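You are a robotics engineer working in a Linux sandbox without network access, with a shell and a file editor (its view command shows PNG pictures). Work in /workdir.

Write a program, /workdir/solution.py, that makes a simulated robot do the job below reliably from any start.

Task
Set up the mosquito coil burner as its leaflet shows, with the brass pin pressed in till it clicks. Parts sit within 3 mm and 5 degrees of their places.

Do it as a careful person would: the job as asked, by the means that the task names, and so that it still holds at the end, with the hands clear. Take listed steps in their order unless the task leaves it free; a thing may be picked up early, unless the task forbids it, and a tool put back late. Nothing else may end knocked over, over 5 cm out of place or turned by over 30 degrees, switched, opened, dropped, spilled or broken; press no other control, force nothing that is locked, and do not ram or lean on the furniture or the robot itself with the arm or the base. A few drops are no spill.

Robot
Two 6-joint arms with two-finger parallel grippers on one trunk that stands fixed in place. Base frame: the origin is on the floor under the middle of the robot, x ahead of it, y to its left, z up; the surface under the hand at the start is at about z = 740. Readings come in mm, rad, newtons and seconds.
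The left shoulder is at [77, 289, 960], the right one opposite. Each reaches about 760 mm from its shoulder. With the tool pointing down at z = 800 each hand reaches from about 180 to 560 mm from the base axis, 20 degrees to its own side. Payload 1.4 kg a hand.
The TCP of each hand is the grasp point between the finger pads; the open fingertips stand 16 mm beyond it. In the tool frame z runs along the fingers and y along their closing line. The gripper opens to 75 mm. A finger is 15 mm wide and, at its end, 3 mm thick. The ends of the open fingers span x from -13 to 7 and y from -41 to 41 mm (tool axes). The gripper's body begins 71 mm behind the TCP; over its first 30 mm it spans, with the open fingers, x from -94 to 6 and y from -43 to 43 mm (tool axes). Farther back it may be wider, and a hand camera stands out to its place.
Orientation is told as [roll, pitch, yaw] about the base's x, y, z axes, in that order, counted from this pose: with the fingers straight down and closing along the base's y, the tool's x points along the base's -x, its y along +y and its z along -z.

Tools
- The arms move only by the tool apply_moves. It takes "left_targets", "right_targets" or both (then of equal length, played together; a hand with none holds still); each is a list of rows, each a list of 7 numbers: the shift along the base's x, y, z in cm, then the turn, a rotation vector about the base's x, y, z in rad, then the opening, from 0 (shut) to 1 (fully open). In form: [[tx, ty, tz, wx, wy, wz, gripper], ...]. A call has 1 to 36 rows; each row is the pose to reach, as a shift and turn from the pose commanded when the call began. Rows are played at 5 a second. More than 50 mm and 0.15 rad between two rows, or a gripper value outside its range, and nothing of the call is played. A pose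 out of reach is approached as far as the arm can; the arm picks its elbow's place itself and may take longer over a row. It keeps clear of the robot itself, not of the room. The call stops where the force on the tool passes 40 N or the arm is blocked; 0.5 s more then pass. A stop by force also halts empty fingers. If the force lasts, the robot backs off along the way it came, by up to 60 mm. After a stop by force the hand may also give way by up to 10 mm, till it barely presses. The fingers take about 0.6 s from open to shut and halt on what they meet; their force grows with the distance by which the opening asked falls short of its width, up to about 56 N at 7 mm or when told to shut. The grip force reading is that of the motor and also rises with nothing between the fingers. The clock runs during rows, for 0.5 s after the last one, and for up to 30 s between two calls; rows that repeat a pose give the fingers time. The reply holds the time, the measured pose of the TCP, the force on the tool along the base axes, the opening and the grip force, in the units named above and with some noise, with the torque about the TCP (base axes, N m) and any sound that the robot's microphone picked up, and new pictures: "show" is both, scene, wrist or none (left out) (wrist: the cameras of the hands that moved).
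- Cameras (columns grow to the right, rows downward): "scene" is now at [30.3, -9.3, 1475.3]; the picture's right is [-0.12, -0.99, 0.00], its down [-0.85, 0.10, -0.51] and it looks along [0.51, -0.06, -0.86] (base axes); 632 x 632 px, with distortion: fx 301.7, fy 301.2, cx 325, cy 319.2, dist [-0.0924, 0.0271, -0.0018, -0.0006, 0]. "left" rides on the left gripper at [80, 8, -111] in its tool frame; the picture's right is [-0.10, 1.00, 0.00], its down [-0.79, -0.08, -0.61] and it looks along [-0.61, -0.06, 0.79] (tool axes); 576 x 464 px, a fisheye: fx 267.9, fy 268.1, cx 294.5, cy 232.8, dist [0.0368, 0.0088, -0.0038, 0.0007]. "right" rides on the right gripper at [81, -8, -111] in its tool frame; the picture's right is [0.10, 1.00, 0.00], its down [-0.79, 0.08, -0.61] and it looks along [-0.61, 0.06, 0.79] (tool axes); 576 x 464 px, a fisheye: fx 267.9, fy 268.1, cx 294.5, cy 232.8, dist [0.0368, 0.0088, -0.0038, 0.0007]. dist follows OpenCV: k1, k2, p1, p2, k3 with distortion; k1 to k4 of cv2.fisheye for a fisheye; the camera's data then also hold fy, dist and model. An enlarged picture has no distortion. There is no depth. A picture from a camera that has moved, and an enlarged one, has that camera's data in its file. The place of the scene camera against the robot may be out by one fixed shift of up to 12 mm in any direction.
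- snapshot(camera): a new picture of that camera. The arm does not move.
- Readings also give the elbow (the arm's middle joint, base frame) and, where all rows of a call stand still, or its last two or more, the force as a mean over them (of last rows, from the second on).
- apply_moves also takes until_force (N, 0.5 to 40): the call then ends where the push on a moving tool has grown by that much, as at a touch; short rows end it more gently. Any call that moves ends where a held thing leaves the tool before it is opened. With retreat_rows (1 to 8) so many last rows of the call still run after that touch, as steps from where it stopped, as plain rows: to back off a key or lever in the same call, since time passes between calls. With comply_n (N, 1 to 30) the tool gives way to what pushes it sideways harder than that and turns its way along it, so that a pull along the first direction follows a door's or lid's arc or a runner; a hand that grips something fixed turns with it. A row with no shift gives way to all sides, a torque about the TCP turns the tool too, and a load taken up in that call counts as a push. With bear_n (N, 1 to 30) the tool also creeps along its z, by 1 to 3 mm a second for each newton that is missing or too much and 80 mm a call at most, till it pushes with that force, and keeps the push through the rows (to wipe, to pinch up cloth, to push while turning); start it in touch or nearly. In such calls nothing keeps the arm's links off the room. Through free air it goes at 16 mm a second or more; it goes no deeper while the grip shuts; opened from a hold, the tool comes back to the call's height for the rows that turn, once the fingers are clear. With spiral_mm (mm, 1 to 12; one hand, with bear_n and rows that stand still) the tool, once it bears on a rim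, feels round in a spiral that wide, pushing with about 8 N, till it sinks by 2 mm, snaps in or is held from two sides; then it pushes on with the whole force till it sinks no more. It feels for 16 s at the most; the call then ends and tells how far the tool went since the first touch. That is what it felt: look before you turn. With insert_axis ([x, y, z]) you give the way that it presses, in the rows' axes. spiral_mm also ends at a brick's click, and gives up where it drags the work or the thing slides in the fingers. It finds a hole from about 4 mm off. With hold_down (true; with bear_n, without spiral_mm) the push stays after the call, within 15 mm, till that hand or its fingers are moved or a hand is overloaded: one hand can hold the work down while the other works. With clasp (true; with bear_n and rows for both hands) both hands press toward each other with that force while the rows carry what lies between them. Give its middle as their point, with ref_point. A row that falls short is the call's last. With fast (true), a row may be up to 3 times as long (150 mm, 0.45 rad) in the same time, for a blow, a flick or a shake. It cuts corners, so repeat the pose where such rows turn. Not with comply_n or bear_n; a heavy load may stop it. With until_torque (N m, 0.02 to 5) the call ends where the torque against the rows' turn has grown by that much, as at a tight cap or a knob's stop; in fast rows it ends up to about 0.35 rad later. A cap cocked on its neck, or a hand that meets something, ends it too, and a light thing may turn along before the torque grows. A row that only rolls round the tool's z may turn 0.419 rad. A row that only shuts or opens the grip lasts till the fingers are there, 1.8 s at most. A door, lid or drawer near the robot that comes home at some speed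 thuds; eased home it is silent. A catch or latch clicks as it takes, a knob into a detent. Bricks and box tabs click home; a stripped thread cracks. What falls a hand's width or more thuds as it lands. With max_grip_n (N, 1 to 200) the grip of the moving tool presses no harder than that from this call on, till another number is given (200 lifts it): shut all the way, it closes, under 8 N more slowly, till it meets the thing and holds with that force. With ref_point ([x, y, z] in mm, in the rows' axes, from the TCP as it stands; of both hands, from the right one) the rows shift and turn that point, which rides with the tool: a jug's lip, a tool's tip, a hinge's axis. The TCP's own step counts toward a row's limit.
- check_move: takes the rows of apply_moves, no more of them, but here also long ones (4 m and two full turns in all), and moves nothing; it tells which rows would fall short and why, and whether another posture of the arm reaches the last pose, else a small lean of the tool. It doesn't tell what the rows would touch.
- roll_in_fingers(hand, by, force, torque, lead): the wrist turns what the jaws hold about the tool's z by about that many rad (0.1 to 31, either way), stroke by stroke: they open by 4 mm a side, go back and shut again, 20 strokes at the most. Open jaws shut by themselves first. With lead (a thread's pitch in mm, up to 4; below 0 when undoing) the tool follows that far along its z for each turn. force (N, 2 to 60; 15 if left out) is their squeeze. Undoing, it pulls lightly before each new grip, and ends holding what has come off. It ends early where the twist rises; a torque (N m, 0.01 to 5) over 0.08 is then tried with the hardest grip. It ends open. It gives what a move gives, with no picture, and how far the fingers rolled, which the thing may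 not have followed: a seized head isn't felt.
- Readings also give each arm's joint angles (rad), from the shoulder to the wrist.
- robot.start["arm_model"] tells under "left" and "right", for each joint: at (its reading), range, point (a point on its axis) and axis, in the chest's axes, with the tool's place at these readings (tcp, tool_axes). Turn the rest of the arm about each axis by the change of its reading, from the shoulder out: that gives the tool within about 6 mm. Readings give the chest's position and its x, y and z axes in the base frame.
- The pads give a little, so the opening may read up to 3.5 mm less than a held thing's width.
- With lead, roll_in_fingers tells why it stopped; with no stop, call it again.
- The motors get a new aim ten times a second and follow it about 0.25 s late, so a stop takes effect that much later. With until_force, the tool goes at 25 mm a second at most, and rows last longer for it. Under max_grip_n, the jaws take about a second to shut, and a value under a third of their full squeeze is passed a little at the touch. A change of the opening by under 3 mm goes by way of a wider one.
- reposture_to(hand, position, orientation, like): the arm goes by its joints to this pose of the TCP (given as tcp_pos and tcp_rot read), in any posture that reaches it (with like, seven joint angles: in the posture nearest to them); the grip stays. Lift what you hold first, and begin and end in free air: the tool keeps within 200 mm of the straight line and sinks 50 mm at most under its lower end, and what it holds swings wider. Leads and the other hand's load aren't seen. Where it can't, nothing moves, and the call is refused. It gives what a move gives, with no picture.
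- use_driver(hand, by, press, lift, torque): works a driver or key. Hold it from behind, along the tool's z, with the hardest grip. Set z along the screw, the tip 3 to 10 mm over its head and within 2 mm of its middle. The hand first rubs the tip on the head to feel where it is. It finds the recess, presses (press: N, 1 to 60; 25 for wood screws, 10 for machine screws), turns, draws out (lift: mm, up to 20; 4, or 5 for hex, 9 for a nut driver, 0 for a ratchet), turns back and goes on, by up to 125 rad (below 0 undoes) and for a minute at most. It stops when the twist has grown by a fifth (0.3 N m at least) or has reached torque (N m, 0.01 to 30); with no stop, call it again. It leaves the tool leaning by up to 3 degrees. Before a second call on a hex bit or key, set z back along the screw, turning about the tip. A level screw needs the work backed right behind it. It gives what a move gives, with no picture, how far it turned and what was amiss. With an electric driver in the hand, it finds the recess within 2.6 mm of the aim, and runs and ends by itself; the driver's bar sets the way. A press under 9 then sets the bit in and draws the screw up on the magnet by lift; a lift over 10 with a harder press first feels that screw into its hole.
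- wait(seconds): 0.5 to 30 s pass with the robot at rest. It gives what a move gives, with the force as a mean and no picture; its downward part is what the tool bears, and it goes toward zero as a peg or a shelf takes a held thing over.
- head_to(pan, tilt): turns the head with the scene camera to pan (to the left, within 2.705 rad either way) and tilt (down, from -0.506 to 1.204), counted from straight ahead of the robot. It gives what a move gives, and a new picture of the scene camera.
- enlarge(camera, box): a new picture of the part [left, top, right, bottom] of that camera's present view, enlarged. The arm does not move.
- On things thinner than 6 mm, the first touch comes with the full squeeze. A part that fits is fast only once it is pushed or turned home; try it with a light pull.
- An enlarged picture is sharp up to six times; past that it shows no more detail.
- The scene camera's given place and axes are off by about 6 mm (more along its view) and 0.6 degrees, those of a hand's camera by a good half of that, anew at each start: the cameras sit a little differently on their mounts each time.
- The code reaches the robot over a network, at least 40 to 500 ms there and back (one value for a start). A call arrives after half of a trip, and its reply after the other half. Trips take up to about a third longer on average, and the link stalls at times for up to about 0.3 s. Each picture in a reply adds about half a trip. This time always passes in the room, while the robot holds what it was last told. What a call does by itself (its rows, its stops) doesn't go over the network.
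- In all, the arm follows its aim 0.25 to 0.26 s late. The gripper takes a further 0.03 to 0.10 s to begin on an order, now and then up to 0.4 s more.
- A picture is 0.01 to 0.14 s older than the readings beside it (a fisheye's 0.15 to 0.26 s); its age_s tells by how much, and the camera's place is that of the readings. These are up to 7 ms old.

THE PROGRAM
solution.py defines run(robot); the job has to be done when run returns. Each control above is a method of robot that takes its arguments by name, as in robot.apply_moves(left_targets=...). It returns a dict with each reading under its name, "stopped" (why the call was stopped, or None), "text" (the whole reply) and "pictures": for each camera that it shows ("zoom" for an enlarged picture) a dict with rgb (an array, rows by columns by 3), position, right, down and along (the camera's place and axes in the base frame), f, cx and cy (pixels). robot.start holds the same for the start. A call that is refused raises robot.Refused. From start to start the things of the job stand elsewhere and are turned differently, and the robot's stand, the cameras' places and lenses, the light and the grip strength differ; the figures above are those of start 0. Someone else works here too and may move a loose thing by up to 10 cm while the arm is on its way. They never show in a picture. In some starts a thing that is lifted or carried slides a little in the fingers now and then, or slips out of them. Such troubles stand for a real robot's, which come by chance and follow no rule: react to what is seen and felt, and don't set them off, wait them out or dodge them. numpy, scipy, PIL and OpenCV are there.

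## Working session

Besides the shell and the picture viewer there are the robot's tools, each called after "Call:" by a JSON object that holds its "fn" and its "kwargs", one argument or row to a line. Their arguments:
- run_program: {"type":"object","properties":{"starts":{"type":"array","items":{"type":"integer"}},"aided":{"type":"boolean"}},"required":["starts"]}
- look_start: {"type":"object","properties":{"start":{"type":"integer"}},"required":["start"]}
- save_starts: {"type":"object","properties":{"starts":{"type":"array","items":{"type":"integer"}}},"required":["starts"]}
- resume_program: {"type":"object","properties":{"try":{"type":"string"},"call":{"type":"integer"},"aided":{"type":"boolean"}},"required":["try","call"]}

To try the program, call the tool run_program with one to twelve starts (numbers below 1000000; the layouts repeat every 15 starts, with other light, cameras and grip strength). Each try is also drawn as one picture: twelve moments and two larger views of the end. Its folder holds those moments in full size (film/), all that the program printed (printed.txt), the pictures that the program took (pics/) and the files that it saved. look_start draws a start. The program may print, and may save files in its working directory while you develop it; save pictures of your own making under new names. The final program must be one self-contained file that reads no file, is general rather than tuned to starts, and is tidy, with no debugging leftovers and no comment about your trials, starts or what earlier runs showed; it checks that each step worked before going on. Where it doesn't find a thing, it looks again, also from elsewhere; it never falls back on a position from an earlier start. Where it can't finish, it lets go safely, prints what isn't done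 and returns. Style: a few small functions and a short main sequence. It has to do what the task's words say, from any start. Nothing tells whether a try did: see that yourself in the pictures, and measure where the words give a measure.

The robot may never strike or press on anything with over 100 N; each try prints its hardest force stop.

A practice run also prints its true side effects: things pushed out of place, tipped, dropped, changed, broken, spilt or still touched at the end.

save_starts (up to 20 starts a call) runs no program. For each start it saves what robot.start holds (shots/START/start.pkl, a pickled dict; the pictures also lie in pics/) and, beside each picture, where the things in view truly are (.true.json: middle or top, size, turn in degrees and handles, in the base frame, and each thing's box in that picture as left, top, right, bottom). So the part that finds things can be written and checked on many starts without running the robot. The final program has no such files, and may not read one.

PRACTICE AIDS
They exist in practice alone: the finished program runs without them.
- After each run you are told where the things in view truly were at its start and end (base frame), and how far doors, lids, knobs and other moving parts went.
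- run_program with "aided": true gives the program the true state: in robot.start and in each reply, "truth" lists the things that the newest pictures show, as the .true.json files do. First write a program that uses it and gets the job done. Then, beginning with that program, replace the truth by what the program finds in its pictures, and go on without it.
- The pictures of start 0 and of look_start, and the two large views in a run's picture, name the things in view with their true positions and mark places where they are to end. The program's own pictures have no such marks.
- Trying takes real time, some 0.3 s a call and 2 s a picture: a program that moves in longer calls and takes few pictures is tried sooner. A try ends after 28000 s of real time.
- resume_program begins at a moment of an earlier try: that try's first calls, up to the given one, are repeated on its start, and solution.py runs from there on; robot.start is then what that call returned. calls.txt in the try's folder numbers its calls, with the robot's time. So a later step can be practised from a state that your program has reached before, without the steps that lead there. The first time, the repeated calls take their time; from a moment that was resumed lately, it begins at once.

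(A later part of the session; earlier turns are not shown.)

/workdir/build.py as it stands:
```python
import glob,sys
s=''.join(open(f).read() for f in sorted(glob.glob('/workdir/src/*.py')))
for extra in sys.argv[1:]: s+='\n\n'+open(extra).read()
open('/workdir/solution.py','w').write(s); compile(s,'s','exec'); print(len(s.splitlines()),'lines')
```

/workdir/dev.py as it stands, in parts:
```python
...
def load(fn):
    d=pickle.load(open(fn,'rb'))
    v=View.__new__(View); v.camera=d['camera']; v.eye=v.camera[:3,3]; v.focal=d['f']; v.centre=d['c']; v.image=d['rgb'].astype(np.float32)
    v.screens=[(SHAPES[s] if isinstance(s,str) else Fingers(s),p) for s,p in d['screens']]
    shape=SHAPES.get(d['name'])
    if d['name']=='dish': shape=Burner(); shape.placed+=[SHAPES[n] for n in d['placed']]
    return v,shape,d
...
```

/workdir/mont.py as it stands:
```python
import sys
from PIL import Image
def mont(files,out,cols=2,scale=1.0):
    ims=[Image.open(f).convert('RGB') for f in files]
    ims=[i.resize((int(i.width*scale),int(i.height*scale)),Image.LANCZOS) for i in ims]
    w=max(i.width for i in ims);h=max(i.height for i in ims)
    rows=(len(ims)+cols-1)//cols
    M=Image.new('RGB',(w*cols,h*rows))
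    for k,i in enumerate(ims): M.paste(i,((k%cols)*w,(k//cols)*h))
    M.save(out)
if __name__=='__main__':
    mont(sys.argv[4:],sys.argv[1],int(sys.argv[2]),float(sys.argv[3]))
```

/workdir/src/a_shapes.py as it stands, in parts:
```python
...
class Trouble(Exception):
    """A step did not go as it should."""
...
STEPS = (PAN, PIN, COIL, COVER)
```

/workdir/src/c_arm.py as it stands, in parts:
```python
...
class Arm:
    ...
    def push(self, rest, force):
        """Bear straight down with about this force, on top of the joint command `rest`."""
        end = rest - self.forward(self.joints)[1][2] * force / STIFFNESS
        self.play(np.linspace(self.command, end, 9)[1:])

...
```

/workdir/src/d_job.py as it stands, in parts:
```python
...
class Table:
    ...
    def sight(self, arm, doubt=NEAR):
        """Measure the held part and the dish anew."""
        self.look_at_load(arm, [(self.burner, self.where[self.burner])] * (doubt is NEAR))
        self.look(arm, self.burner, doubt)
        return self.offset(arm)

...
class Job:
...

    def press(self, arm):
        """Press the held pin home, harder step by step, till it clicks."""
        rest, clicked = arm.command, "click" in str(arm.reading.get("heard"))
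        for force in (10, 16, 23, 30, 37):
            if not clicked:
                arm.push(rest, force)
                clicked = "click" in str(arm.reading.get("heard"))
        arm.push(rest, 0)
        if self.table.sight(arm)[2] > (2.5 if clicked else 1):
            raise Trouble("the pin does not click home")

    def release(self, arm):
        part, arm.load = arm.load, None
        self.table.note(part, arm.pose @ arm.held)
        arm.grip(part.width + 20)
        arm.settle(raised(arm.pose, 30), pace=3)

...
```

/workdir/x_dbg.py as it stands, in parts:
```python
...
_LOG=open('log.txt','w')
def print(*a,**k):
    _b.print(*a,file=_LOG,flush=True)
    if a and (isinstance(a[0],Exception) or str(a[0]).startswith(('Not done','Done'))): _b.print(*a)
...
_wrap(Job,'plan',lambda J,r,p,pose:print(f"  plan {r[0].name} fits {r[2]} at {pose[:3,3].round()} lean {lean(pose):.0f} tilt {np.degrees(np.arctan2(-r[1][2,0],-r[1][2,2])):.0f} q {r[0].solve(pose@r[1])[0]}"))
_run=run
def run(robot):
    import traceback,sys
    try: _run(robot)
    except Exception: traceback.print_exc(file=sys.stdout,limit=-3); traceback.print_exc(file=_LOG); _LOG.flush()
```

```bash
cd /workdir && python3 - <<'EOF'
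s=open('x_dbg.py').read()
s=s[:s.index('_run=run')]
s+='''_run=run
class _Proxy:
    def __init__(s,robot): s._r=robot; s.start=robot.start; s.Refused=robot.Refused
    def __getattr__(s,k):
        f=getattr(s._r,k)
        def g(*a,**kw):
            _S['calls']+=1
            r=f(*a,**kw)
            if r.get('heard') or r.get('stopped'): print('  !! call',_S['calls'],k,'heard',r.get('heard'),'stopped',r.get('stopped'))
            return r
        return g
import pickle as _pk
_fit=Job.fit
def _fit2(self,part):
    T=self.table
    _pk.dump(dict(start=_S['start'],calls=_S['calls'],arms=[{k:getattr(a,k) for k in ('mount','sag','bend','command','opening')} for a in self.arms],
      placed=[p.name for p in T.burner.placed],where={p.name:v for p,v in T.where.items()},rest=T.coil_rest,he=T.head_error),open(f"state{_S['calls']}.pkl",'wb'))
    print('FIT',part.name,'after call',_S['calls'])
    return _fit(self,part)
Job.fit=_fit2
_init=Job.__init__
def _init2(self,robot):
    now=robot.start; st=None
    if now['time']>0.05:
        st=_pk.load(open('/workdir/tmp/resume.pkl','rb')); robot.start=st['start']; _S['calls']=st['calls']
    _S['start']=dict(robot.start)
    _init(self,robot)
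    if st:
        by={p.name:p for p in STEPS}; T=self.table; by['dish']=T.burner
        for a,d in zip(self.arms,st['arms']):
            a.reading=now; a.command=a.joints; a.__dict__.update(d)
        T.burner.placed+=[by[n] for n in st['placed']]; T.where={by[n]:v for n,v in st['where'].items()}; T.coil_rest=st['rest']; T.head_error=st['he']
Job.__init__=_init2
def run(robot):
    import traceback,sys
    try: _run(_Proxy(robot))
    except Exception: traceback.print_exc(file=sys.stdout,limit=-3); traceback.print_exc(file=_LOG); _LOG.flush()
'''
open('x_dbg.py','w').write(s)
import pickle
st=pickle.load(open('shots/0/start.pkl','rb'))
pickle.dump(dict(start=st,calls=66,arms=[{},{}],placed=['ash pan'],where={},rest=[],he=0.),open('tmp/resume.pkl','wb'))
print(list(st))
EOF
python3 build.py x_dbg.py
```

```text
['stopped', 'text', 'time', 'left_tcp_pos', 'left_tcp_rot', 'left_wrist_force', 'left_ft_torque', 'left_finger_gap', 'left_grasp_force', 'left_joint angles', 'left_elbow', 'right_tcp_pos', 'right_tcp_rot', 'right_wrist_force', 'right_ft_torque', 'right_finger_gap', 'right_grasp_force', 'right_joint angles', 'right_elbow', 'chest position', 'chest axes', 'head pan, tilt', 'pictures', 'arm_model']
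967 lines
```

Call:
{"fn": "resume_program", "kwargs": {
  "try": "024_start0",
  "call": 66
}}

```text
start 0: the program ran to its end; ended at 984 s after 369 calls; force stops 0; side effects: none; picture: runs/025_start0/film.png
truly, at the start (base frame, mm): burner dish middle [513.0, -100.0, 756.0], turned 62.0 degrees; ash pan middle [363.0, 117.0, 750.0], turned 34.0 degrees; mosquito coil middle [512.0, -266.0, 778.0], turned -83.0 degrees; burner cover middle [610.0, 128.0, 780.0], turned -76.0 degrees; coil pin middle [311.0, -145.0, 761.0], turned -12.0 degrees; coil rest middle [477.0, -270.0, 761.0], turned -83.0 degrees; new drag disc middle [470.0, -530.0, 744.0], turned -90.0 degrees
truly, at the end (base frame, mm): burner dish middle [513.0, -100.0, 756.0], turned 62.0 degrees; ash pan middle [514.0, -100.0, 762.0], turned 4.0 degrees; mosquito coil middle [512.0, -266.0, 778.0], turned -83.0 degrees; burner cover middle [610.0, 128.0, 780.0], turned -76.0 degrees; coil pin middle [513.0, -100.0, 783.0], turned -125.0 degrees; new drag disc middle [470.0, -530.0, 744.0], turned -90.0 degrees; coil rest middle [477.0, -270.0, 761.0], turned -83.0 degrees
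the pin needs a new grip
the right arm was stopped: stopped in row 9 (right hand): the arm was blocked; the commanded pose is now the measured one
the right arm was stopped: stopped in row 9 (right hand): the arm was blocked; the commanded pose is now the measured one
the right arm was stopped: stopped in row 9 (right hand): the arm was blocked; the commanded pose is now the measured one
the right arm was stopped: stopped in row 9 (right hand): the arm was blocked; the commanded pose is now the measured one
the right arm was stopped: stopped in row 8 (right hand): the arm was blocked; the commanded pose is now the measured one
the right arm was stopped: stopped in row 8 (right hand): the arm was blocked; the commanded pose is now the measured one
the right arm was stopped: stopped in row 9 (right hand): the arm was blocked; the commanded pose is now the measured one
the right arm was stopped: stopped in row 9 (right hand): the arm was blocked (hand on something outside); the commanded pose is now the measured one
the right arm was stopped: stopped in row 9 (right hand): the arm was blocked (hand on something outside); the commanded pose is now the measured one
the right arm was stopped: stopped in row 9 (right hand): the arm was blocked; the commanded pose is now the measured one
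the right arm was stopped: stopped in row 8 (right hand): the arm was blocked; the commanded pose is now the measured one
Not done, still to be fitted: pin, coil, cover.
```

```bash
cd /workdir && ./lg 0 | head -130
```

```text
/workdir/runs/025_start0
clear []
FIT pin after call 70
survey []
 plan right fits False at [389. -240. 763.] lean 122 tilt 90 q [0.64 0.62 2.28 0.22 2.13 -1.62]
pick ['right', 'pin']
 settle [370.9 -208.6 797.3] miss [-1.9 0.8 -0.2] F [1. -0.5 0.5] gap 52.0 t 167.3
 settle [370.8 -207.2 775.3] miss [-0.7 -0.8 0.4] F [0.2 0. -0.4] gap 52.0 t 172.2
 settle [370.5 -207.7 763.5] miss [-1.2 -0.7 0.2] F [-0.6 -0.4 -0.3] gap 52.0 t 177.1
 grip (0, 40) force 36.5 F [-0.2 0.8 -0.8] gap 24.6 t 180.0
lift ['right']
 settle [369.4 -208.5 781.7] miss [-1.8 0.5 -1.8] F [0.7 -0.7 -1.1] gap 24.6 t 185.5
the pin needs a new grip
clear []
set_down ['right']
 plan right fits True at [328. -32. 742.] lean 52 tilt 40 q [0.78 1.09 1.09 1.17 1.57 0.01]
 settle [334.9 -24.9 781.5] miss [-1. -2.2 -2.4] F [0.4 0.5 -1.8] gap 24.6 t 202.8
 settle [334.9 -24.9 756.5] miss [8. 6.7 10.9] F [-0.2 -1.4 2.6] gap 24.6 t 209.7
release ['right']
 grip (45.8,) force 0.1 F [-0.5 0.8 1. ] gap 45.8 t 211.6
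 settle [342.3 -18.8 795.6] miss [2.9 1.2 1.6] F [0.5 0.6 0.2] gap 45.8 t 217.9
FIT pin after call 97
survey []
 plan right fits True at [342. -38. 742.] lean 52 tilt 45 q [0.75 1.01 1.22 1.03 1.57 -0.02]
pick ['right', 'pin']
 settle [347.2 -14. 801.9] miss [1.7 1. 2.5] F [0.8 0.4 -0.1] gap 51.8 t 245.1
 settle [347.6 -13.5 779.7] miss [-0.3 0.3 1. ] F [0. 0.7 0.2] gap 51.8 t 250.0
 settle [346.3 -13.6 767.9] miss [0.1 -1.4 -1.3] F [-0.7 -2.2 0.5] gap 51.8 t 254.9
 grip (0, 40) force 36.3 F [0.2 -0.1 0.1] gap 24.6 t 258.0
lift ['right']
 settle [347.6 -13.6 785.9] miss [0.3 0.2 -2.5] F [0.8 -0.2 -0.9] gap 24.6 t 263.5
insert ['right', 'pin']
 OFF [3.45 -9.01 46.89] lean 2.6 held [0.73 -0.03 10.55] bend [-1.4 2. 1.4]
 settle [508.6 -99.4 832. ] miss [-2.3 -1.8 -3.7] F [0.2 -0.2 -0.4] gap 24.6 t 278.0
 OFF [-2.88 -2.2 32.21] lean 1.1 held [0.82 -0.04 10.43] bend [-1.4 2. 1.4]
 settle [508.7 -99.2 813.5] miss [1.1 0.5 0. ] F [-0.1 0.1 -0.2] gap 24.6 t 283.3
 OFF [1.49 -0.18 17.49] lean 0.1 held [0.72 -0.02 10.57] bend [-1.4 1.9 1.4]
 settle [508.4 -98.5 813.5] miss [-1.3 0.1 -1. ] F [0.8 -0.9 -0.7] gap 24.6 t 287.9
 OFF [-0.94 -0.86 16.5 ] lean 0.2 held [0.77 -0.02 10.5 ] bend [-1.5 1.9 1.4]
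 settle [507.9 -97.6 801.5] miss [-0.8 -0.5 0.4] F [0.9 0.8 -0.5] gap 24.6 t 295.3
 OFF [-0.93 -0.47 6. ] lean 0.4 held [1.03 -0.06 10.14] bend [-1.4 2. 1.4]
 settle [508.2 -97.7 794.9] miss [-0.5 -0.3 4. ] F [0.3 0. 2.1] gap 24.6 t 300.8
press ['right']
 !! call 134 apply_moves heard snap stopped None
 push 10 F [-0.4 0.2 9.1] gap 24.6 t 303.3 HEARD snap
 push 16 F [-2. -0.1 16.5] gap 24.6 t 305.8
 !! call 136 apply_moves heard None stopped stopped in row 9 (right hand): the arm was blocked; the commanded pose is now the measured one
the right arm was stopped: stopped in row 9 (right hand): the arm was blocked; the commanded pose is now the measured one
clear []
release ['right']
 grip (45.8,) force 0.0 F [-0.1 0. -0.1] gap 45.5 t 311.6
 settle [507.6 -98.6 825.2] miss [2.1 1. -0.4] F [0.7 0.3 -1.3] gap 45.5 t 317.6
FIT pin after call 141
survey []
 plan right fits True at [522. -108. 758.] lean 0 tilt 15 q [0.4 0.93 1.22 0.69 1.6 -0.01]
pick ['right', 'pin']
 settle [513.5 -96.4 828.4] miss [1.7 -0.2 1.4] F [1.3 1. -0.3] gap 51.5 t 342.9
 settle [512.7 -95.8 806. ] miss [-1.8 -0.5 -2.2] F [1.2 1.4 0.5] gap 51.5 t 347.8
 settle [512.2 -97.1 794.7] miss [1.8 1.3 2.2] F [0.4 0.2 -0.1] gap 51.5 t 352.5
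 settle [512.1 -96.3 794.2] miss [-1.7 -2. -1.7] F [0.1 0.3 -1.4] gap 51.5 t 356.7
 settle [512.4 -97. 794.4] miss [0.9 -0.3 0.6] F [-0.9 0.6 0.3] gap 51.5 t 360.8
 grip (0, 40) force 36.6 F [1.6 1.5 0.2] gap 24.6 t 363.9
 OFF [-0.29 -0.03 -0.37] lean 0.7 held [1.41 0.01 10.55] bend [-1.1 2. 1.3]
press ['right']
 push 10 F [0.3 0.1 9.2] gap 24.6 t 369.8
 push 16 F [-1. 0.6 13.3] gap 24.6 t 372.3
 push 23 F [0.4 0.1 21.2] gap 24.6 t 374.8
 push 30 F [1.6 0.9 26.5] gap 24.6 t 377.3
 !! call 168 apply_moves heard None stopped stopped in row 9 (right hand): the arm was blocked; the commanded pose is now the measured one
the right arm was stopped: stopped in row 9 (right hand): the arm was blocked; the commanded pose is now the measured one
clear []
release ['right']
 grip (45.8,) force 0.1 F [1.3 0.5 0. ] gap 45.5 t 382.6
 settle [512.7 -95.8 822.8] miss [0.5 0.8 -1.1] F [1.3 0.9 0.2] gap 45.5 t 388.4
FIT pin after call 173
survey []
 plan right fits True at [522. -108. 758.] lean 0 tilt 15 q [0.4 0.93 1.22 0.69 1.59 -0.02]
pick ['right', 'pin']
 settle [513.6 -96.7 828.4] miss [-0.6 -0. 2.5] F [-0.5 0. 0.1] gap 51.5 t 415.0
 settle [512.9 -96.3 806. ] miss [2.2 0.8 3.7] F [0. 0. 0.4] gap 51.5 t 419.9
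 settle [512.1 -96.9 794.3] miss [-1.5 -1.3 -3.2] F [-1.4 -0.7 -0.6] gap 51.5 t 424.9
 settle [511.6 -95.8 794.1] miss [-0.5 0.4 -3.3] F [-0.6 -0.4 -0.8] gap 51.5 t 429.0
 settle [512. -97.1 794.5] miss [-0.1 0.4 0.6] F [-0.4 0.2 -0.8] gap 51.5 t 433.1
 grip (0, 40) force 33.3 F [-0.4 0.5 0.1] gap 24.6 t 436.1
 OFF [-0.39 -0.06 -0.28] lean 0.7 held [0.16 0.03 10.64] bend [-1. 2. 1.3]
press ['right']
 push 10 F [0.2 -0.2 8.1] gap 24.6 t 441.9
 push 16 F [0.7 0.2 13.8] gap 24.6 t 444.4
 push 23 F [1.1 0.1 20.4] gap 24.6 t 446.9
 push 30 F [1.4 -0.4 27.4] gap 24.6 t 449.4
 !! call 200 apply_moves heard None stopped stopped in row 9 (right hand): the arm was blocked; the commanded pose is now the measured one
the right arm was stopped: stopped in row 9 (right hand): the arm was blocked; the commanded pose is now the measured one
clear []
release ['right']
 grip (45.8,) force 0.1 F [0.7 0.2 -0.3] gap 45.5 t 454.8
 settle [511.8 -96.5 823.6] miss [0.4 -0.7 1.2] F [-0.5 -0.1 -0.3] gap 45.5 t 460.7
FIT pin after call 205
survey []
 plan right fits True at [522. -108. 758.] lean 0 tilt 15 q [0.4 0.93 1.22 0.69 1.59 -0.02]
pick ['right', 'pin']
 settle [513. -95.2 828.5] miss [0.1 0.5 0.8] F [0.8 0.4 -0.2] gap 51.5 t 487.1
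 settle [512.9 -97. 806.4] miss [-0.3 -0.5 1.1] F [-2.5 -1. 0.6] gap 51.5 t 492.1
 settle [511.7 -96.1 794.4] miss [0.5 -0. -0. ] F [-0.5 -0.3 0.6] gap 51.5 t 497.0
 grip (0, 40) force 35.9 F [-1.5 -0.6 1. ] gap 24.6 t 499.9
 OFF [-0.34 -0.1 -0.33] lean 0.8 held [0.53 0.01 10.22] bend [-0.9 2. 1.3]
press ['right']
 push 10 F [2.2 -0.4 9.7] gap 24.6 t 505.4
 push 16 F [0.2 -0.4 13.7] gap 24.6 t 507.9
 push 23 F [0.5 -0.5 20.4] gap 24.6 t 510.4
 push 30 F [1.4 0. 27.1] gap 24.6 t 513.0
 !! call 228 apply_moves heard None stopped stopped in row 9 (right hand): the arm was blocked; the commanded pose is now the measured one
the right arm was stopped: stopped in row 9 (right hand): the arm was blocked; the commanded pose is now the measured one
clear []
release ['right']
 grip (45.8,) force 0.1 F [0.9 1.2 -0.9] gap 45.5 t 518.1
 settle [512.3 -96.1 823.1] miss [0.2 0.1 -1. ] F [1.3 0.7 -0.1] gap 45.5 t 523.8
FIT pin after call 233
survey []
 plan right fits True at [522. -108. 758.] lean 0 tilt 15 q [0.4 0.93 1.22 0.69 1.59 -0.02]
pick ['right', 'pin']
 settle [513.6 -96.3 828.4] miss [-0.5 -0.1 1.5] F [-0.8 -1.3 0.2] gap 51.5 t 550.1
 settle [512.6 -96. 806.2] miss [0.8 -0.1 0.8] F [0.2 -1. -0.7] gap 51.5 t 555.0
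 settle [512. -96.6 794.4] miss [-0.7 0.2 -0.3] F [-1.6 -0.4 -0.4] gap 51.5 t 560.0
 grip (0, 40) force 37.0 F [0. -0.1 0.4] gap 24.6 t 563.1
 OFF [-0.3 -0.1 -0.38] lean 0.9 held [1.19 -0. 10.05] bend [-1. 2. 1.3]
press ['right']
 push 10 F [-0.3 -0.2 7.8] gap 24.6 t 568.9
 push 16 F [0.4 -0.4 15.3] gap 24.6 t 571.4
 push 23 F [0. 0.9 21.9] gap 24.6 t 573.8
 push 30 F [0.2 -0.5 27.7] gap 24.6 t 576.9
```

View /workdir/runs/025_start0/film.png

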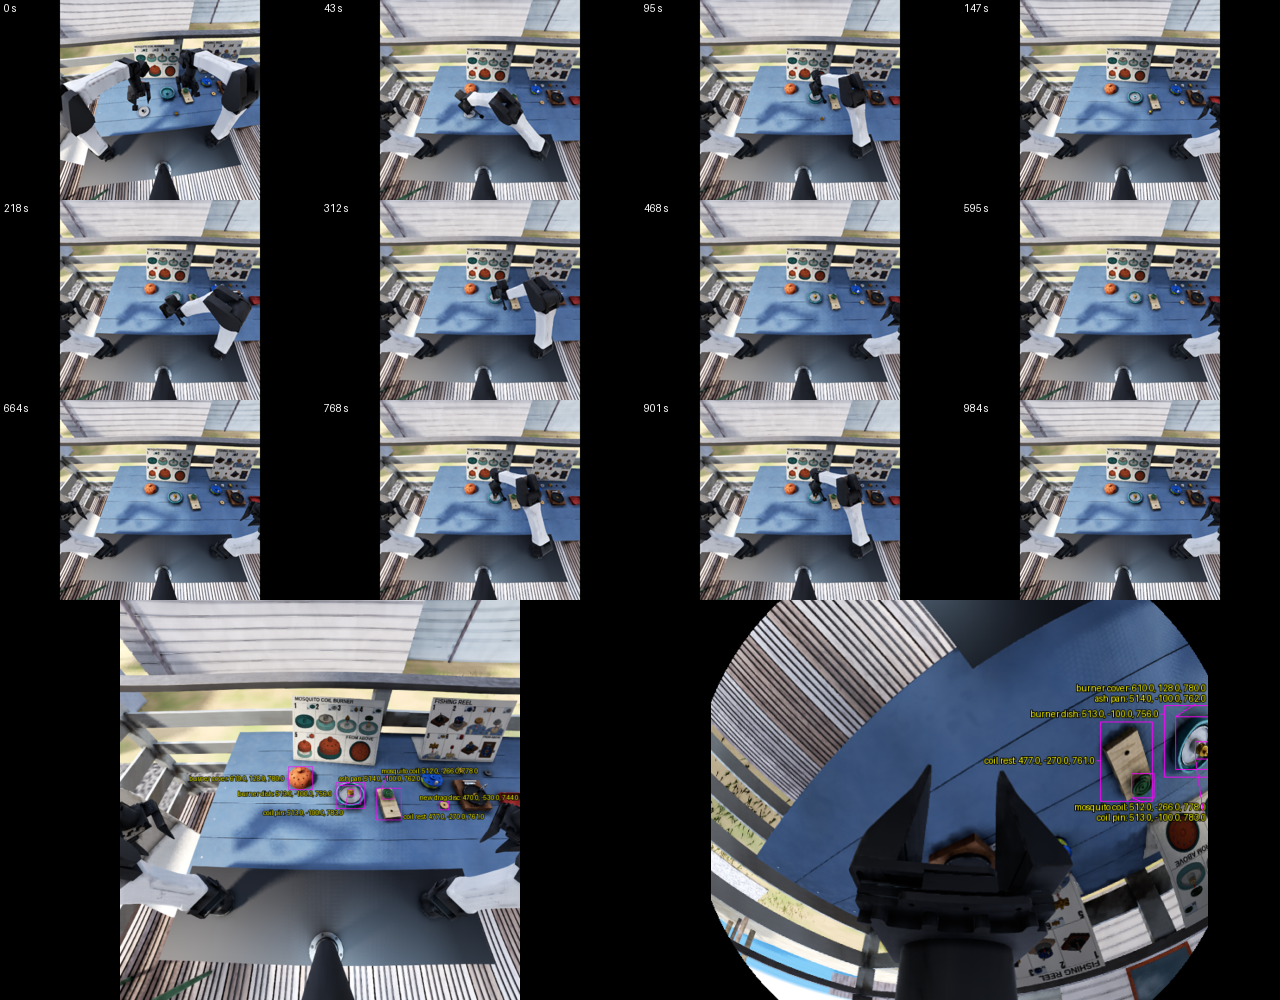

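```bash
cd /workdir && python3 - <<'EOF'
p='src/d_job.py'; s=open(p).read()
old=s[s.index('    def press('):s.index('    def release')]
new='''    def press(self, arm):
        """Press the held pin, harder step by step, till it clicks and is seen to be home."""
        rest, clicked = arm.command, False
        for force in (10, 14, 19, 25, 32):
            arm.push(rest, force)
            clicked |= any(sound in str(arm.reading.get("heard")) for sound in ("click", "snap"))
            arm.push(rest, 0)
            if self.table.sight(arm)[2] < (2.5 if clicked else 0.6):
                return
        raise Trouble("the pin does not click home")

'''
s=s.replace(old,new)
open(p,'w').write(s)
EOF
python3 build.py x_dbg.py
```

```text
967 lines
```

Call:
{"fn": "run_program", "kwargs": {
  "starts": [15,16,17,18]
}}

```text
start 15: the program ran to its end; ended at 726 s after 340 calls; force stops 0; side effects: none; picture: runs/026_start15/film.png
truly, at the start (base frame, mm): burner dish middle [513.0, -100.0, 756.0], turned 62.0 degrees; ash pan middle [363.0, 117.0, 750.0], turned 34.0 degrees; mosquito coil middle [512.0, -266.0, 778.0], turned -83.0 degrees; burner cover middle [610.0, 128.0, 780.0], turned -76.0 degrees; coil pin middle [311.0, -145.0, 761.0], turned -12.0 degrees; coil rest middle [477.0, -270.0, 761.0], turned -83.0 degrees
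truly, at the end (base frame, mm): burner dish middle [514.0, -100.0, 756.0], turned 62.0 degrees; ash pan middle [514.0, -99.0, 762.0], turned 2.0 degrees; mosquito coil middle [514.0, -100.0, 795.0], turned -85.0 degrees; burner cover middle [610.0, 128.0, 780.0], turned -76.0 degrees; coil pin middle [514.0, -100.0, 783.0], turned -160.0 degrees; new drag disc middle [470.0, -530.0, 744.0], turned -90.0 degrees; coil rest middle [476.0, -269.0, 761.0], turned -82.0 degrees
the pin is not where it was
the pin is not where it was
the pin is not where it was
the pin is not where it was
the pin is not where it was
the pin is not where it was
the pin is not where it was
the pin is not where it was
the pin is not where it was
the pin is not where it was
the pin is not where it was
the coil is not on its seat
Not done, still to be fitted: coil, cover.

start 16: the program ran to its end; ended at 1233 s after 481 calls; force stops 0; side effects: none; picture: runs/026_start16/film.png
truly, at the start (base frame, mm): burner dish middle [396.0, 28.0, 756.0], turned -157.0 degrees; ash pan middle [601.0, -108.0, 750.0], turned 51.0 degrees; mosquito coil middle [510.0, -314.0, 778.0], turned -90.0 degrees; burner cover middle [602.0, 76.0, 780.0], turned -76.0 degrees; coil pin middle [391.0, -94.0, 761.0], turned -85.0 degrees; coil rest middle [475.0, -314.0, 761.0], turned -90.0 degrees
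truly, at the end (base frame, mm): burner dish middle [397.0, 28.0, 756.0], turned -157.0 degrees; ash pan middle [397.0, 29.0, 762.0], turned 78.0 degrees; mosquito coil middle [397.0, 29.0, 795.0], turned -42.0 degrees; burner cover middle [338.0, 261.0, 780.0], turned -44.0 degrees; coil pin middle [397.0, 28.0, 782.0], turned -73.0 degrees; new drag disc middle [470.0, -630.0, 744.0], turned -90.0 degrees; coil rest middle [475.0, -313.0, 761.0], turned -89.0 degrees
the dish is not where it was
the dish is not where it was
the dish is not where it was
the dish is not where it was
the dish is not where it was
the dish is not where it was
the dish is not where it was
the dish is not where it was
the dish is not where it was
the dish is not where it was
the dish is not where it was
the dish is not where it was
Not done, still to be fitted: cover.

start 17: the program ran to its end; ended at 698 s after 356 calls; force stops 0; side effects: none; picture: runs/026_start17/film.png
truly, at the start (base frame, mm): burner dish middle [411.0, -25.0, 756.0], turned -2.0 degrees; ash pan middle [387.0, 170.0, 750.0], turned 54.0 degrees; mosquito coil middle [629.0, -164.0, 778.0], turned -91.0 degrees; burner cover middle [604.0, 169.0, 780.0], turned 80.0 degrees; coil pin middle [500.0, 94.0, 761.0], turned 156.0 degrees; coil rest middle [594.0, -164.0, 761.0], turned -91.0 degrees; new drag disc middle [470.0, -430.0, 744.0], turned -90.0 degrees
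truly, at the end (base frame, mm): burner dish middle [407.0, 45.0, 756.0], turned 4.0 degrees; ash pan middle [408.0, 44.0, 762.0], turned 39.0 degrees; burner cover middle [400.0, 56.0, 809.0], turned 77.0 degrees; coil pin middle [407.0, 45.0, 784.0], turned 160.0 degrees; new drag disc middle [470.0, -430.0, 744.0], turned -90.0 degrees
the cover is not on its seat
the cover needs a new grip
the cover needs a new grip
no way to reach the cover
no way to reach the cover
no way to reach the cover
no way to reach the cover
no way to reach the cover
no way to reach the cover
no way to reach the cover
no way to reach the cover
no way to reach the cover
Not done, still to be fitted: cover.

start 18: the program ran to its end; ended at 945 s after 394 calls; force stops 0; side effects: none; picture: runs/026_start18/film.png
truly, at the start (base frame, mm): burner dish middle [384.0, -97.0, 756.0], turned 84.0 degrees; ash pan middle [369.0, 123.0, 750.0], turned 154.0 degrees; mosquito coil middle [524.0, -279.0, 778.0], turned -81.0 degrees; burner cover middle [572.0, -25.0, 780.0], turned -34.0 degrees; coil pin middle [645.0, -182.0, 761.0], turned 25.0 degrees; coil rest middle [490.0, -285.0, 761.0], turned -81.0 degrees; new drag disc middle [470.0, -530.0, 744.0], turned -90.0 degrees; reel spool middle [610.0, -505.0, 765.0], turned -90.0 degrees
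truly, at the end (base frame, mm): burner dish middle [384.0, -98.0, 756.0], turned 84.0 degrees; ash pan middle [385.0, -98.0, 762.0], turned 131.0 degrees; mosquito coil middle [510.0, -242.0, 778.0], turned -67.0 degrees; burner cover middle [572.0, -25.0, 780.0], turned -34.0 degrees; coil pin middle [384.0, -98.0, 783.0], turned 160.0 degrees; new drag disc middle [470.0, -530.0, 744.0], turned -90.0 degrees; coil rest middle [479.0, -257.0, 761.0], turned -66.0 degrees; reel spool middle [610.0, -505.0, 765.0], turned -90.0 degrees
the right arm was stopped: stopped in row 5 (right hand): the held thing left the tool; the commanded pose is now the measured one
the pin needs a new grip
cannot get the fingers round the coil
cannot get the fingers round the coil
cannot get the fingers round the coil
cannot get the fingers round the coil
cannot get the fingers round the coil
cannot get the fingers round the coil
cannot get the fingers round the coil
cannot get the fingers round the coil
cannot get the fingers round the coil
cannot get the fingers round the coil
Not done, still to be fitted: coil, cover.
```

```bash
cd /workdir && grep -n '#.* pin\|plan\|pick\|the ' runs/026_start15/log.txt | cut -c1-150 | sed -n 1,40p; ./lg 15 | tail -32
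```

```text
10:      #5 pin 0.89 at [ 304.2 -155.3  729.6] lean 0.8 moved [-1.8  0.7  4.4] 0.1s
11:      #6 pin 0.64 at [ 316.2 -161.7  735.1] lean 47.8 moved [27.  -5.7  1.8] 0.1s
12:      #7 pin 0.54 at [ 293.  -151.6  735.1] lean 87.5 moved [  8.5   4.4 -11.6] 0.2s
13:      #8 pin 0.72 at [ 288.4 -148.2  760.8] lean 119.8 moved [0.6 7.8 2.7] 0.2s
16:  plan right fits True at [354. 107. 740.] lean 0 tilt 15 q [ 0.95  1.02  1.16  0.7   1.57 -0.  ]
17:pick ['right', 'ash pan']
64:      #28 pin 0.88 at [ 304.3 -155.3  729.2] lean 0.8 moved [-1.7  0.7  4.4] 0.1s
65:      #29 pin 0.64 at [ 316.1 -161.6  735.1] lean 47.6 moved [27.  -5.6  2.1] 0.1s
66:      #30 pin 0.54 at [ 293.9 -151.9  732.9] lean 87.7 moved [  9.4   4.1 -13.5] 0.1s
67:      #31 pin 0.71 at [ 288.6 -148.2  760.2] lean 119.6 moved [0.8 7.8 2.4] 0.1s
70:  plan right fits True at [ 300. -153.  740.] lean 0 tilt 10 q [0.56 0.35 2.33 0.25 1.6  0.01]
71:pick ['right', 'pin']
74:      #34 pin 0.52 at [333.3 -84.3 741. ] lean 23.8 moved [32.8 68.8  1. ] 1.7s
75:      #35 pin 0.27 at [ 303.8 -115.   759.9] lean 2.8 moved [ 3.3 38.1 19.9] 0.4s
76:the pin is not where it was
83:      #37 pin 0.65 at [ 338.8 -104.7  696.9] lean 3.0 moved [ 12.8  -4.7 -27.9] 0.1s
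84:      #38 pin 0.87 at [331.3 -87.  733.8] lean 50.1 moved [22.2 13.   0.9] 0.1s
85:      #39 pin 0.58 at [ 344.6 -109.9  742.6] lean 90.2 moved [40.1 -9.9 -3.8] 0.1s
86:      #40 pin 0.67 at [327.1 -85.7 739.8] lean 116.4 moved [ 19.3  14.3 -18. ] 0.1s
89:  plan right fits True at [328. -86. 742.] lean 52 tilt -20 q [ 0.55  0.35  2.49 -0.21  1.26 -0.54]
90:pick ['right', 'pin']
93:      #43 pin 0.74 at [342.5 -64.8 739.4] lean 52.0 moved [14.4 20.7 -3.1] 1.2s
95:      #44 pin 0.57 at [340.7 -69.9 743.1] lean 50.1 moved [-1.9 -5.1  3.7] 0.1s
96:      #45 pin 0.70 at [340.9 -70.2 742.9] lean 49.7 moved [-1.6 -5.3  3.5] 0.3s
98:      #46 pin 0.55 at [340.4 -69.3 742.9] lean 49.9 moved [-0.5  0.9 -0. ] 0.1s
99:      #47 pin 0.70 at [340.4 -69.1 742.6] lean 49.7 moved [-0.5  1.1 -0.3] 0.4s
101:      #48 pin 0.57 at [340.  -69.9 743.2] lean 49.5 moved [-0.5 -0.8  0.6] 0.1s
102:      #49 pin 0.56 at [342.7 -59.6 740.4] lean 54.4 moved [ 2.3  9.5 -2.2] 0.4s
103:the pin is not where it was
110:      #51 pin 0.65 at [ 338.6 -104.6  697.4] lean 3.0 moved [ 12.6  -4.6 -27.4] 0.1s
111:      #52 pin 0.87 at [331.5 -87.1 733.5] lean 50.1 moved [22.3 12.9  0.6] 0.1s
112:      #53 pin 0.58 at [ 344.3 -109.7  743.2] lean 89.9 moved [39.8 -9.7 -3.1] 0.1s
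113:      #54 pin 0.76 at [322.2 -83.6 756.3] lean 117.3 moved [14.4 16.4 -1.4] 0.1s
116:  plan right fits True at [328. -86. 742.] lean 52 tilt -20 q [ 0.55  0.35  2.49 -0.21  1.26 -0.54]
117:pick ['right', 'pin']
120:      #57 pin 0.74 at [342.5 -64.8 739.3] lean 51.7 moved [14.4 20.7 -3.2] 1.3s
122:      #58 pin 0.59 at [341.1 -70.3 743.5] lean 50.1 moved [-1.4 -5.5  4.2] 0.1s
123:      #59 pin 0.68 at [341.  -70.1 742.9] lean 49.5 moved [-1.5 -5.3  3.7] 0.3s
125:      #60 pin 0.58 at [340.3 -69.2 742.8] lean 49.8 moved [-0.7  0.9 -0.2] 0.1s
126:      #61 pin 0.71 at [340.3 -69.1 742.6] lean 49.6 moved [-0.7  1.  -0.3] 0.4s
 grip (45.8,) force 0.0 F [-1.2 -0.4 0.2] gap 45.5 t 623.2
 settle [512.5 -99.7 822.7] miss [2. 2.4 1.8] F [0. -0.5 -0.2] gap 45.5 t 629.1
check ['right', 'pin']
 CHECK [0.13 0.47 -1.53] 0.7 0.68
clear []
FIT coil after call 304
survey []
 plan right fits True at [502. -276. 773.] lean 0 tilt 10 q [0.05 0.82 1.44 0.69 1.55 -0.02]
pick ['right', 'coil']
 settle [509.4 -263.3 824.2] miss [-0.5 0.5 1.8] F [0.8 -0.4 0.1] gap 74.5 t 655.1
 settle [509. -263.7 802.4] miss [1.7 1. 2.9] F [1. 0.3 0.1] gap 74.5 t 660.4
 settle [509.3 -265.1 790.7] miss [-1.1 0.9 1.1] F [-0.6 0.3 -1.1] gap 74.5 t 665.7
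 grip (0, 6) force 8.8 F [-0.6 -0.2 0.1] gap 51.0 t 670.4
lift ['right']
 settle [509. -264. 810.6] miss [0.4 0.3 -1.7] F [0.3 1. 0.3] gap 51.0 t 676.0
insert ['right', 'coil']
 OFF [-11.63 -15.7 47.85] lean 0.8 held [-0.41 -0.01 12.08] bend [-1. 2.1 1.8]
 settle [511.3 -96.9 845.2] miss [0. -1.4 -1.7] F [-1.5 -1. 0.2] gap 51.0 t 688.2
 OFF [-0.65 -0.97 34.9 ] lean 0.1 held [-0.28 -0.04 11.87] bend [-0.9 1.9 1.7]
 settle [512. -97.3 826.6] miss [-0.3 -0.7 3.2] F [-0.1 -0.4 0.7] gap 51.0 t 693.9
 OFF [-0.44 -0.15 21. ] lean 0.2 held [-0.25 -0.04 11.87] bend [-1. 2. 1.8]
 settle [512.1 -97.9 814.8] miss [-1.1 -0.2 -0.7] F [-1.4 -1. 0.4] gap 51.0 t 702.2
 OFF [-0.7 -1.45 5.46] lean 0.2 held [-0.41 -0.02 12.11] bend [-1.1 2. 1.8]
 settle [511.7 -96.6 807.6] miss [-0.6 -1.1 4.1] F [-2.5 -1.6 0. ] gap 51.0 t 708.5
release ['right']
 grip (70.5,) force 0.0 F [0.2 0.5 0.9] gap 70.9 t 710.5
 settle [513.2 -95.9 842.1] miss [-0.6 -0.4 -3.1] F [0.6 -0.1 -0.1] gap 70.9 t 716.5
check ['right', 'coil']
 CHECK [-1.03 -0.57 2.36] 0.0 0.85
the coil is not on its seat
clear []
Not done, still to be fitted: coil, cover.
```

```bash
cd /workdir/runs/026_start15 && python3 ../../mont.py ../../tmp/a.png 3 0.9 v008.jpg v043.jpg v044.jpg v047.jpg v048.jpg v049.jpg && tail -12 log.txt | cut -c1-140
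```

```text
release ['right']
    grip (70.5,) force 0.0 F [0.2 0.5 0.9] gap 70.9 t 710.5
    settle [513.2 -95.9 842.1] miss [-0.6 -0.4 -3.1] F [ 0.6 -0.1 -0.1] gap 70.9 t 716.5
check ['right', 'coil']
      #221 dish 0.82 at [514.3 -96.4 742. ] lean 0.1 moved [ 0.3 -0.8  0.4] 0.2s
      #222 coil 0.85 at [513.4 -97.1 797. ] lean 0.0 moved [ 0.  -0.4 -0.3] 0.2s
  CHECK [-1.03 -0.57  2.36] 0.0 0.85
the coil is not on its seat
clear []
    glide [512.6 -96.3 875. ] miss [2.2 1.  4.7] F [-1.9 -0.5 -1. ] gap 70.9 t 719.5
    glide [ 200. -480.  960.] miss [ 0.5 -0.5  1.7] F [ 0.2  0.7 -0.1] gap 70.9 t 725.6
Not done, still to be fitted: coil, cover.
```

View /workdir/tmp/a.png

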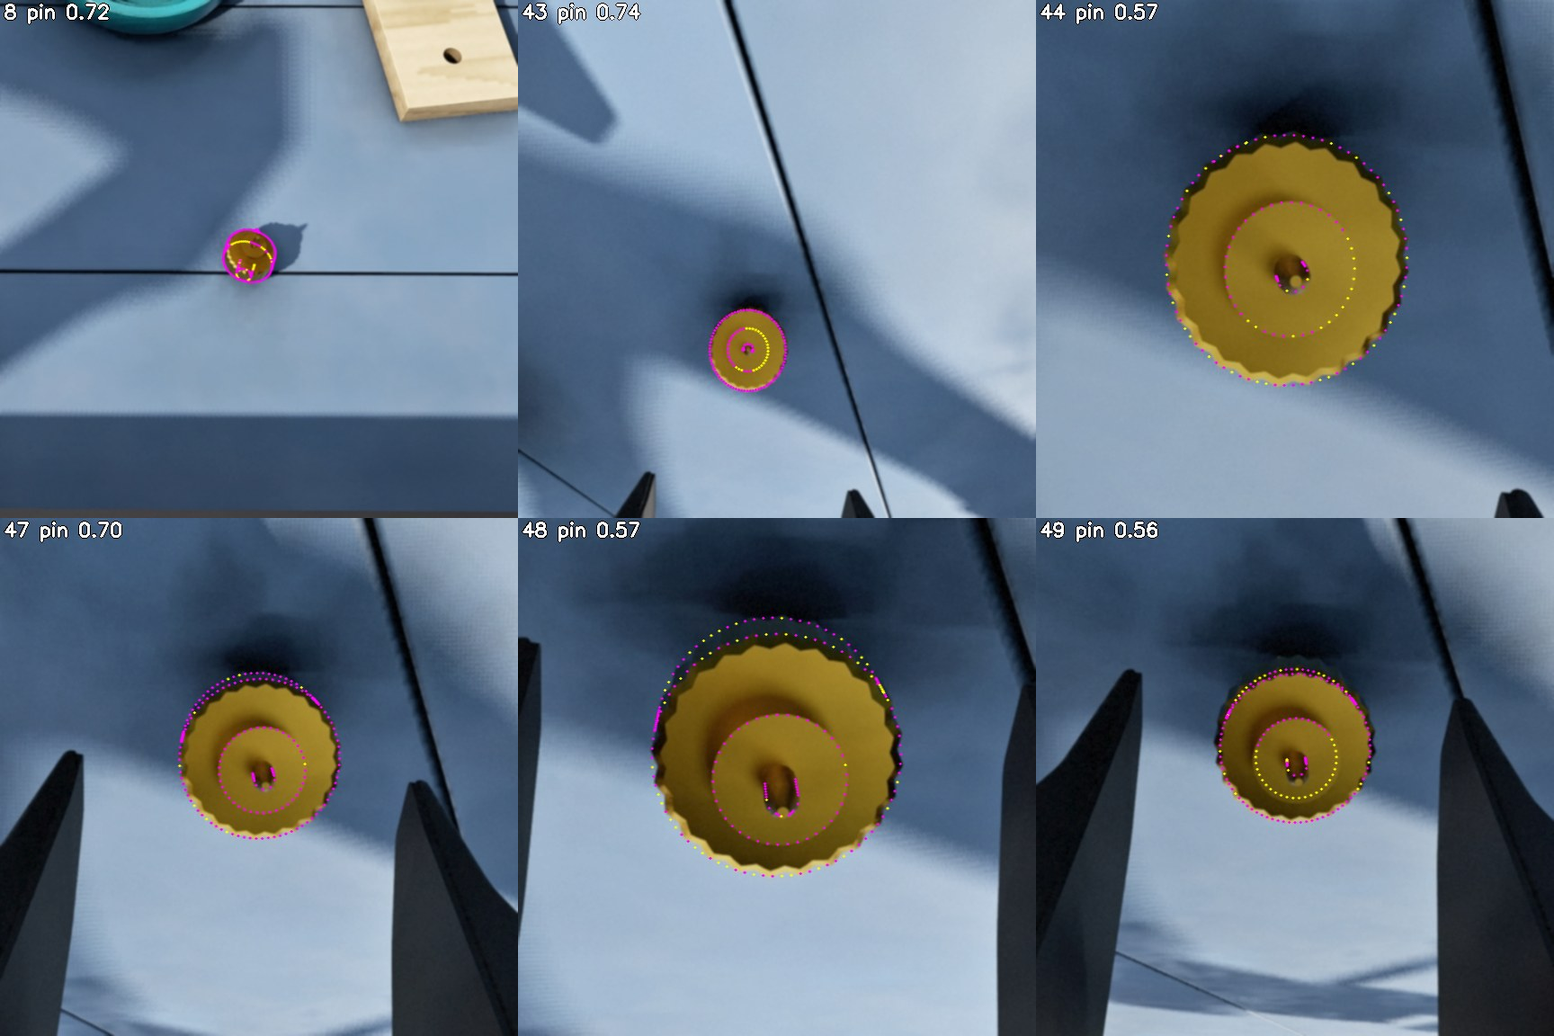

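```bash
cd /workdir && ./lg 16 | grep -n 'CHECK' ; awk '/FIT cover/{c++} c==1||c==2' runs/026_start16/log.txt | cut -c1-150 | head -70
```

```text
32: CHECK [0.34 0.27 0.28] 0.2 0.75
64: CHECK [0.2 0.2 -1.24] 0.1 0.66
89: CHECK [0.6 0.59 -0.37] 0.2 0.78
FIT cover after call 135
survey []
      #78 dish 0.82 at [383.7  22.9 740.2] lean 0.2 moved [-16.3  12.9  -1.7] 0.2s
      #79 cover 0.81 at [593.7  70.5 732. ] lean 1.5 moved [ 1.7 -1.5 13.8] 0.1s
  plan left fits True at [588.  70. 740.] lean 0 tilt 35 q [0.41 0.92 1.22 0.4  1.57 0.  ]
pick ['left', 'cover']
    glide [583.   72.  883.2] miss [-0.1 -0.   3.3] F [ 0.9  0.1 -0.8] gap 49.0 t 322.6
      #80 cover 0.81 at [604.3  77.2 736.4] lean 1.4 moved [16.   7.5 -3.6] 0.7s
    settle [602.6  78.6 850.1] miss [ 0.   0.1 -1.2] F [ 0.2  0.9 -0.1] gap 49.0 t 329.1
      #81 cover 0.75 at [606.5  75.9 737.4] lean 0.2 moved [-1.3 -0.4  0.4] 0.1s
    settle [600.9  78.3 827.5] miss [-1.9  0.2 -1.2] F [-1.6  0.8 -0.2] gap 49.0 t 334.3
      #82 cover 0.75 at [606.2  76.  736.9] lean 0.6 moved [ 0.  -0.  -0.4] 0.1s
    settle [601.7  77.7 815.2] miss [0.3 0.3 1.3] F [-1.2  0.3 -0.1] gap 49.0 t 339.3
      #83 cover 0.75 at [606.6  75.8 737. ] lean 0.2 moved [-0.4  0.4  0. ] 0.1s
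    grip (0, 30) force 28.0 F [0.6 0.4 0.7] gap 22.1 t 342.9
lift ['left']
    settle [603.1  77.  836.8] miss [ -7.    2.7 -15.9] F [ 0.7  0.1 -2. ] gap 22.1 t 348.8
      #84 cover 0.75 at [597.5  78.6 739.3] lean 1.2 moved [ 0.8 -1.1  0.2] 0.0s
insert ['left', 'cover']
    glide [596.1  79.7 892.9] miss [-4.5  2.4 -8.8] F [-0.9 -0.9 -2. ] gap 22.1 t 351.4
    glide [381.1  24.9 910.1] miss [-0.4  2.3 -4. ] F [ 1.4 -0.9 -1.1] gap 22.1 t 355.3
      #85 cover 0.76 at [382.4  26.1 824.5] lean 0.9 moved [ 0.1  0.  -0. ] 0.0s
      #86 dish 0.55 at [400.9  24.7 739. ] lean 1.9 moved [17.2  1.9 -1. ] 1.4s
      #87 dish 0.54 at [401.2  24.8 738.8] lean 1.8 moved [17.4  2.  -1.2] 0.5s
the dish is not where it was
clear []
set_down ['left']
  plan left fits True at [460. 260. 740.] lean 0 tilt 10 q [0.1  0.66 1.59 0.76 1.57 0.  ]
    glide [380.7  27.2 911.6] miss [-2.9  2.9 -5.4] F [ 0.5  0.8 -2. ] gap 22.1 t 361.2
    glide [456.7 260.3 911.6] miss [-2.2  0.4 -1.6] F [ 0.6  0.9 -1.9] gap 22.1 t 365.1
    glide [456.7 260.3 851.6] miss [-2.9 -0.4 -0.4] F [-0.8  0.6 -2.6] gap 22.1 t 367.1
    settle [456.7 260.3 839.6] miss [-1.8  0.6 -1.6] F [-0.6 -0.3 -1.7] gap 22.1 t 371.4
    settle [456.7 260.3 814.6] miss [ 0.2 -1.   2.3] F [ 0.  -0.5 -1. ] gap 22.1 t 378.5
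release ['left']
    grip (42.5,) force 0.0 F [ 0.2 -0.5  0.2] gap 42.1 t 380.5
    settle [457.6 259.7 847.6] miss [ 4.9 -0.4  5.8] F [ 0.9 -0.7 -0.8] gap 42.1 t 386.5
    glide [462.5 259.3 889.4] miss [ 1.3 -0.1  1.8] F [0.4 0.9 0. ] gap 42.1 t 388.2
    glide [200. 480. 960.] miss [1.4 1.7 2.6] F [ 0.  -0.2  0.8] gap 42.1 t 392.4
FIT cover after call 164
survey []
      #88 dish 0.82 at [383.8  22.9 739.9] lean 0.2 moved [-16.2  12.9  -1.8] 0.2s
      #89 cover 0.78 at [447.  255.5 731.8] lean 1.5 moved [ 1.   5.5 13.5] 0.1s
  plan left fits True at [443. 253. 740.] lean 0 tilt 10 q [0.12 0.6  1.68 0.72 1.57 0.  ]
pick ['left', 'cover']
    glide [441.4 253.2 884.8] miss [ 2.  -0.5  5.2] F [ 0.  -1.2  0.2] gap 48.1 t 400.9
      #90 cover 0.78 at [459.5 256.7 735.9] lean 0.5 moved [16.4  3.7 -4.1] 0.9s
    settle [458.3 258.2 850.8] miss [ 3.2 -0.8  1.6] F [ 1.2  0.5 -0.2] gap 48.1 t 407.3
      #91 cover 0.71 at [459.4 259.4 735.9] lean 0.3 moved [-0.6  1.4 -0.1] 0.1s
    settle [458.  260.1 827.8] miss [ 1.4 -0.4  2.2] F [-0.6 -0.3 -0.3] gap 48.1 t 412.5
      #92 cover 0.73 at [458.8 259.4 736.5] lean 0.4 moved [-0.9 -0.5  0.5] 0.1s
    settle [456.4 259.9 816.3] miss [-0.1  0.8 -0.9] F [-0.1 -0.7 -0.1] gap 48.1 t 417.8
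      #93 cover 0.72 at [458.  260.  737.5] lean 0.5 moved [-0.1  0.3  1. ] 0.1s
    settle [455.6 260.2 817.3] miss [ 1.1 -0.   0.3] F [-0.2 -0.6  0.6] gap 48.1 t 422.2
      #94 cover 0.72 at [457.2 259.7 737.1] lean 0.1 moved [-0.2 -0.3 -0.3] 0.1s
    grip (0, 30) force 29.1 F [-0.4  1.1  0.1] gap 22.1 t 425.9
lift ['left']
    settle [456.7 260.  835.6] miss [-4.3  0.2 -5.1] F [ 0.2  0.  -3. ] gap 22.1 t 431.6
      #95 cover 0.74 at [451.4 260.3 748.9] lean 2.1 moved [-0.   0.3 -1.1] 0.0s
insert ['left', 'cover']
    glide [452.4 260.2 914.5] miss [-0.4 -0.5 -3.4] F [ 0.2 -0.9 -2.1] gap 22.1 t 434.6
    glide [382.3  24.  914.5] miss [-2.8  0.8  1.3] F [-0.2  0.2 -1.3] gap 22.1 t 438.5
    glide [382.3  24.  910.1] miss [ 0.5 -0.9  5.2] F [-1.   0.1 -2. ] gap 22.1 t 439.9
      #96 cover 0.71 at [384.9  21.1 833.7] lean 0.5 moved [-0.1  0.1 -0. ] 0.0s
      #97 dish 0.40 at [415.6  16.5 712.1] lean 16.0 moved [ 31.8  -6.3 -27.9] 1.5s
      #98 dish 0.51 at [399.3  28.9 739.8] lean 1.1 moved [15.5  6.1 -0.2] 0.5s
the dish is not where it was
clear []
set_down ['left']
  plan left fits True at [340. 260. 740.] lean 0 tilt 10 q [ 0.13  0.25  2.2   0.53  1.55 -0.01]
    glide [337.8 260.4 887.6] miss [ 0.5 -0.5  0.9] F [ 0.3 -0.6 -1.5] gap 22.1 t 448.6
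```

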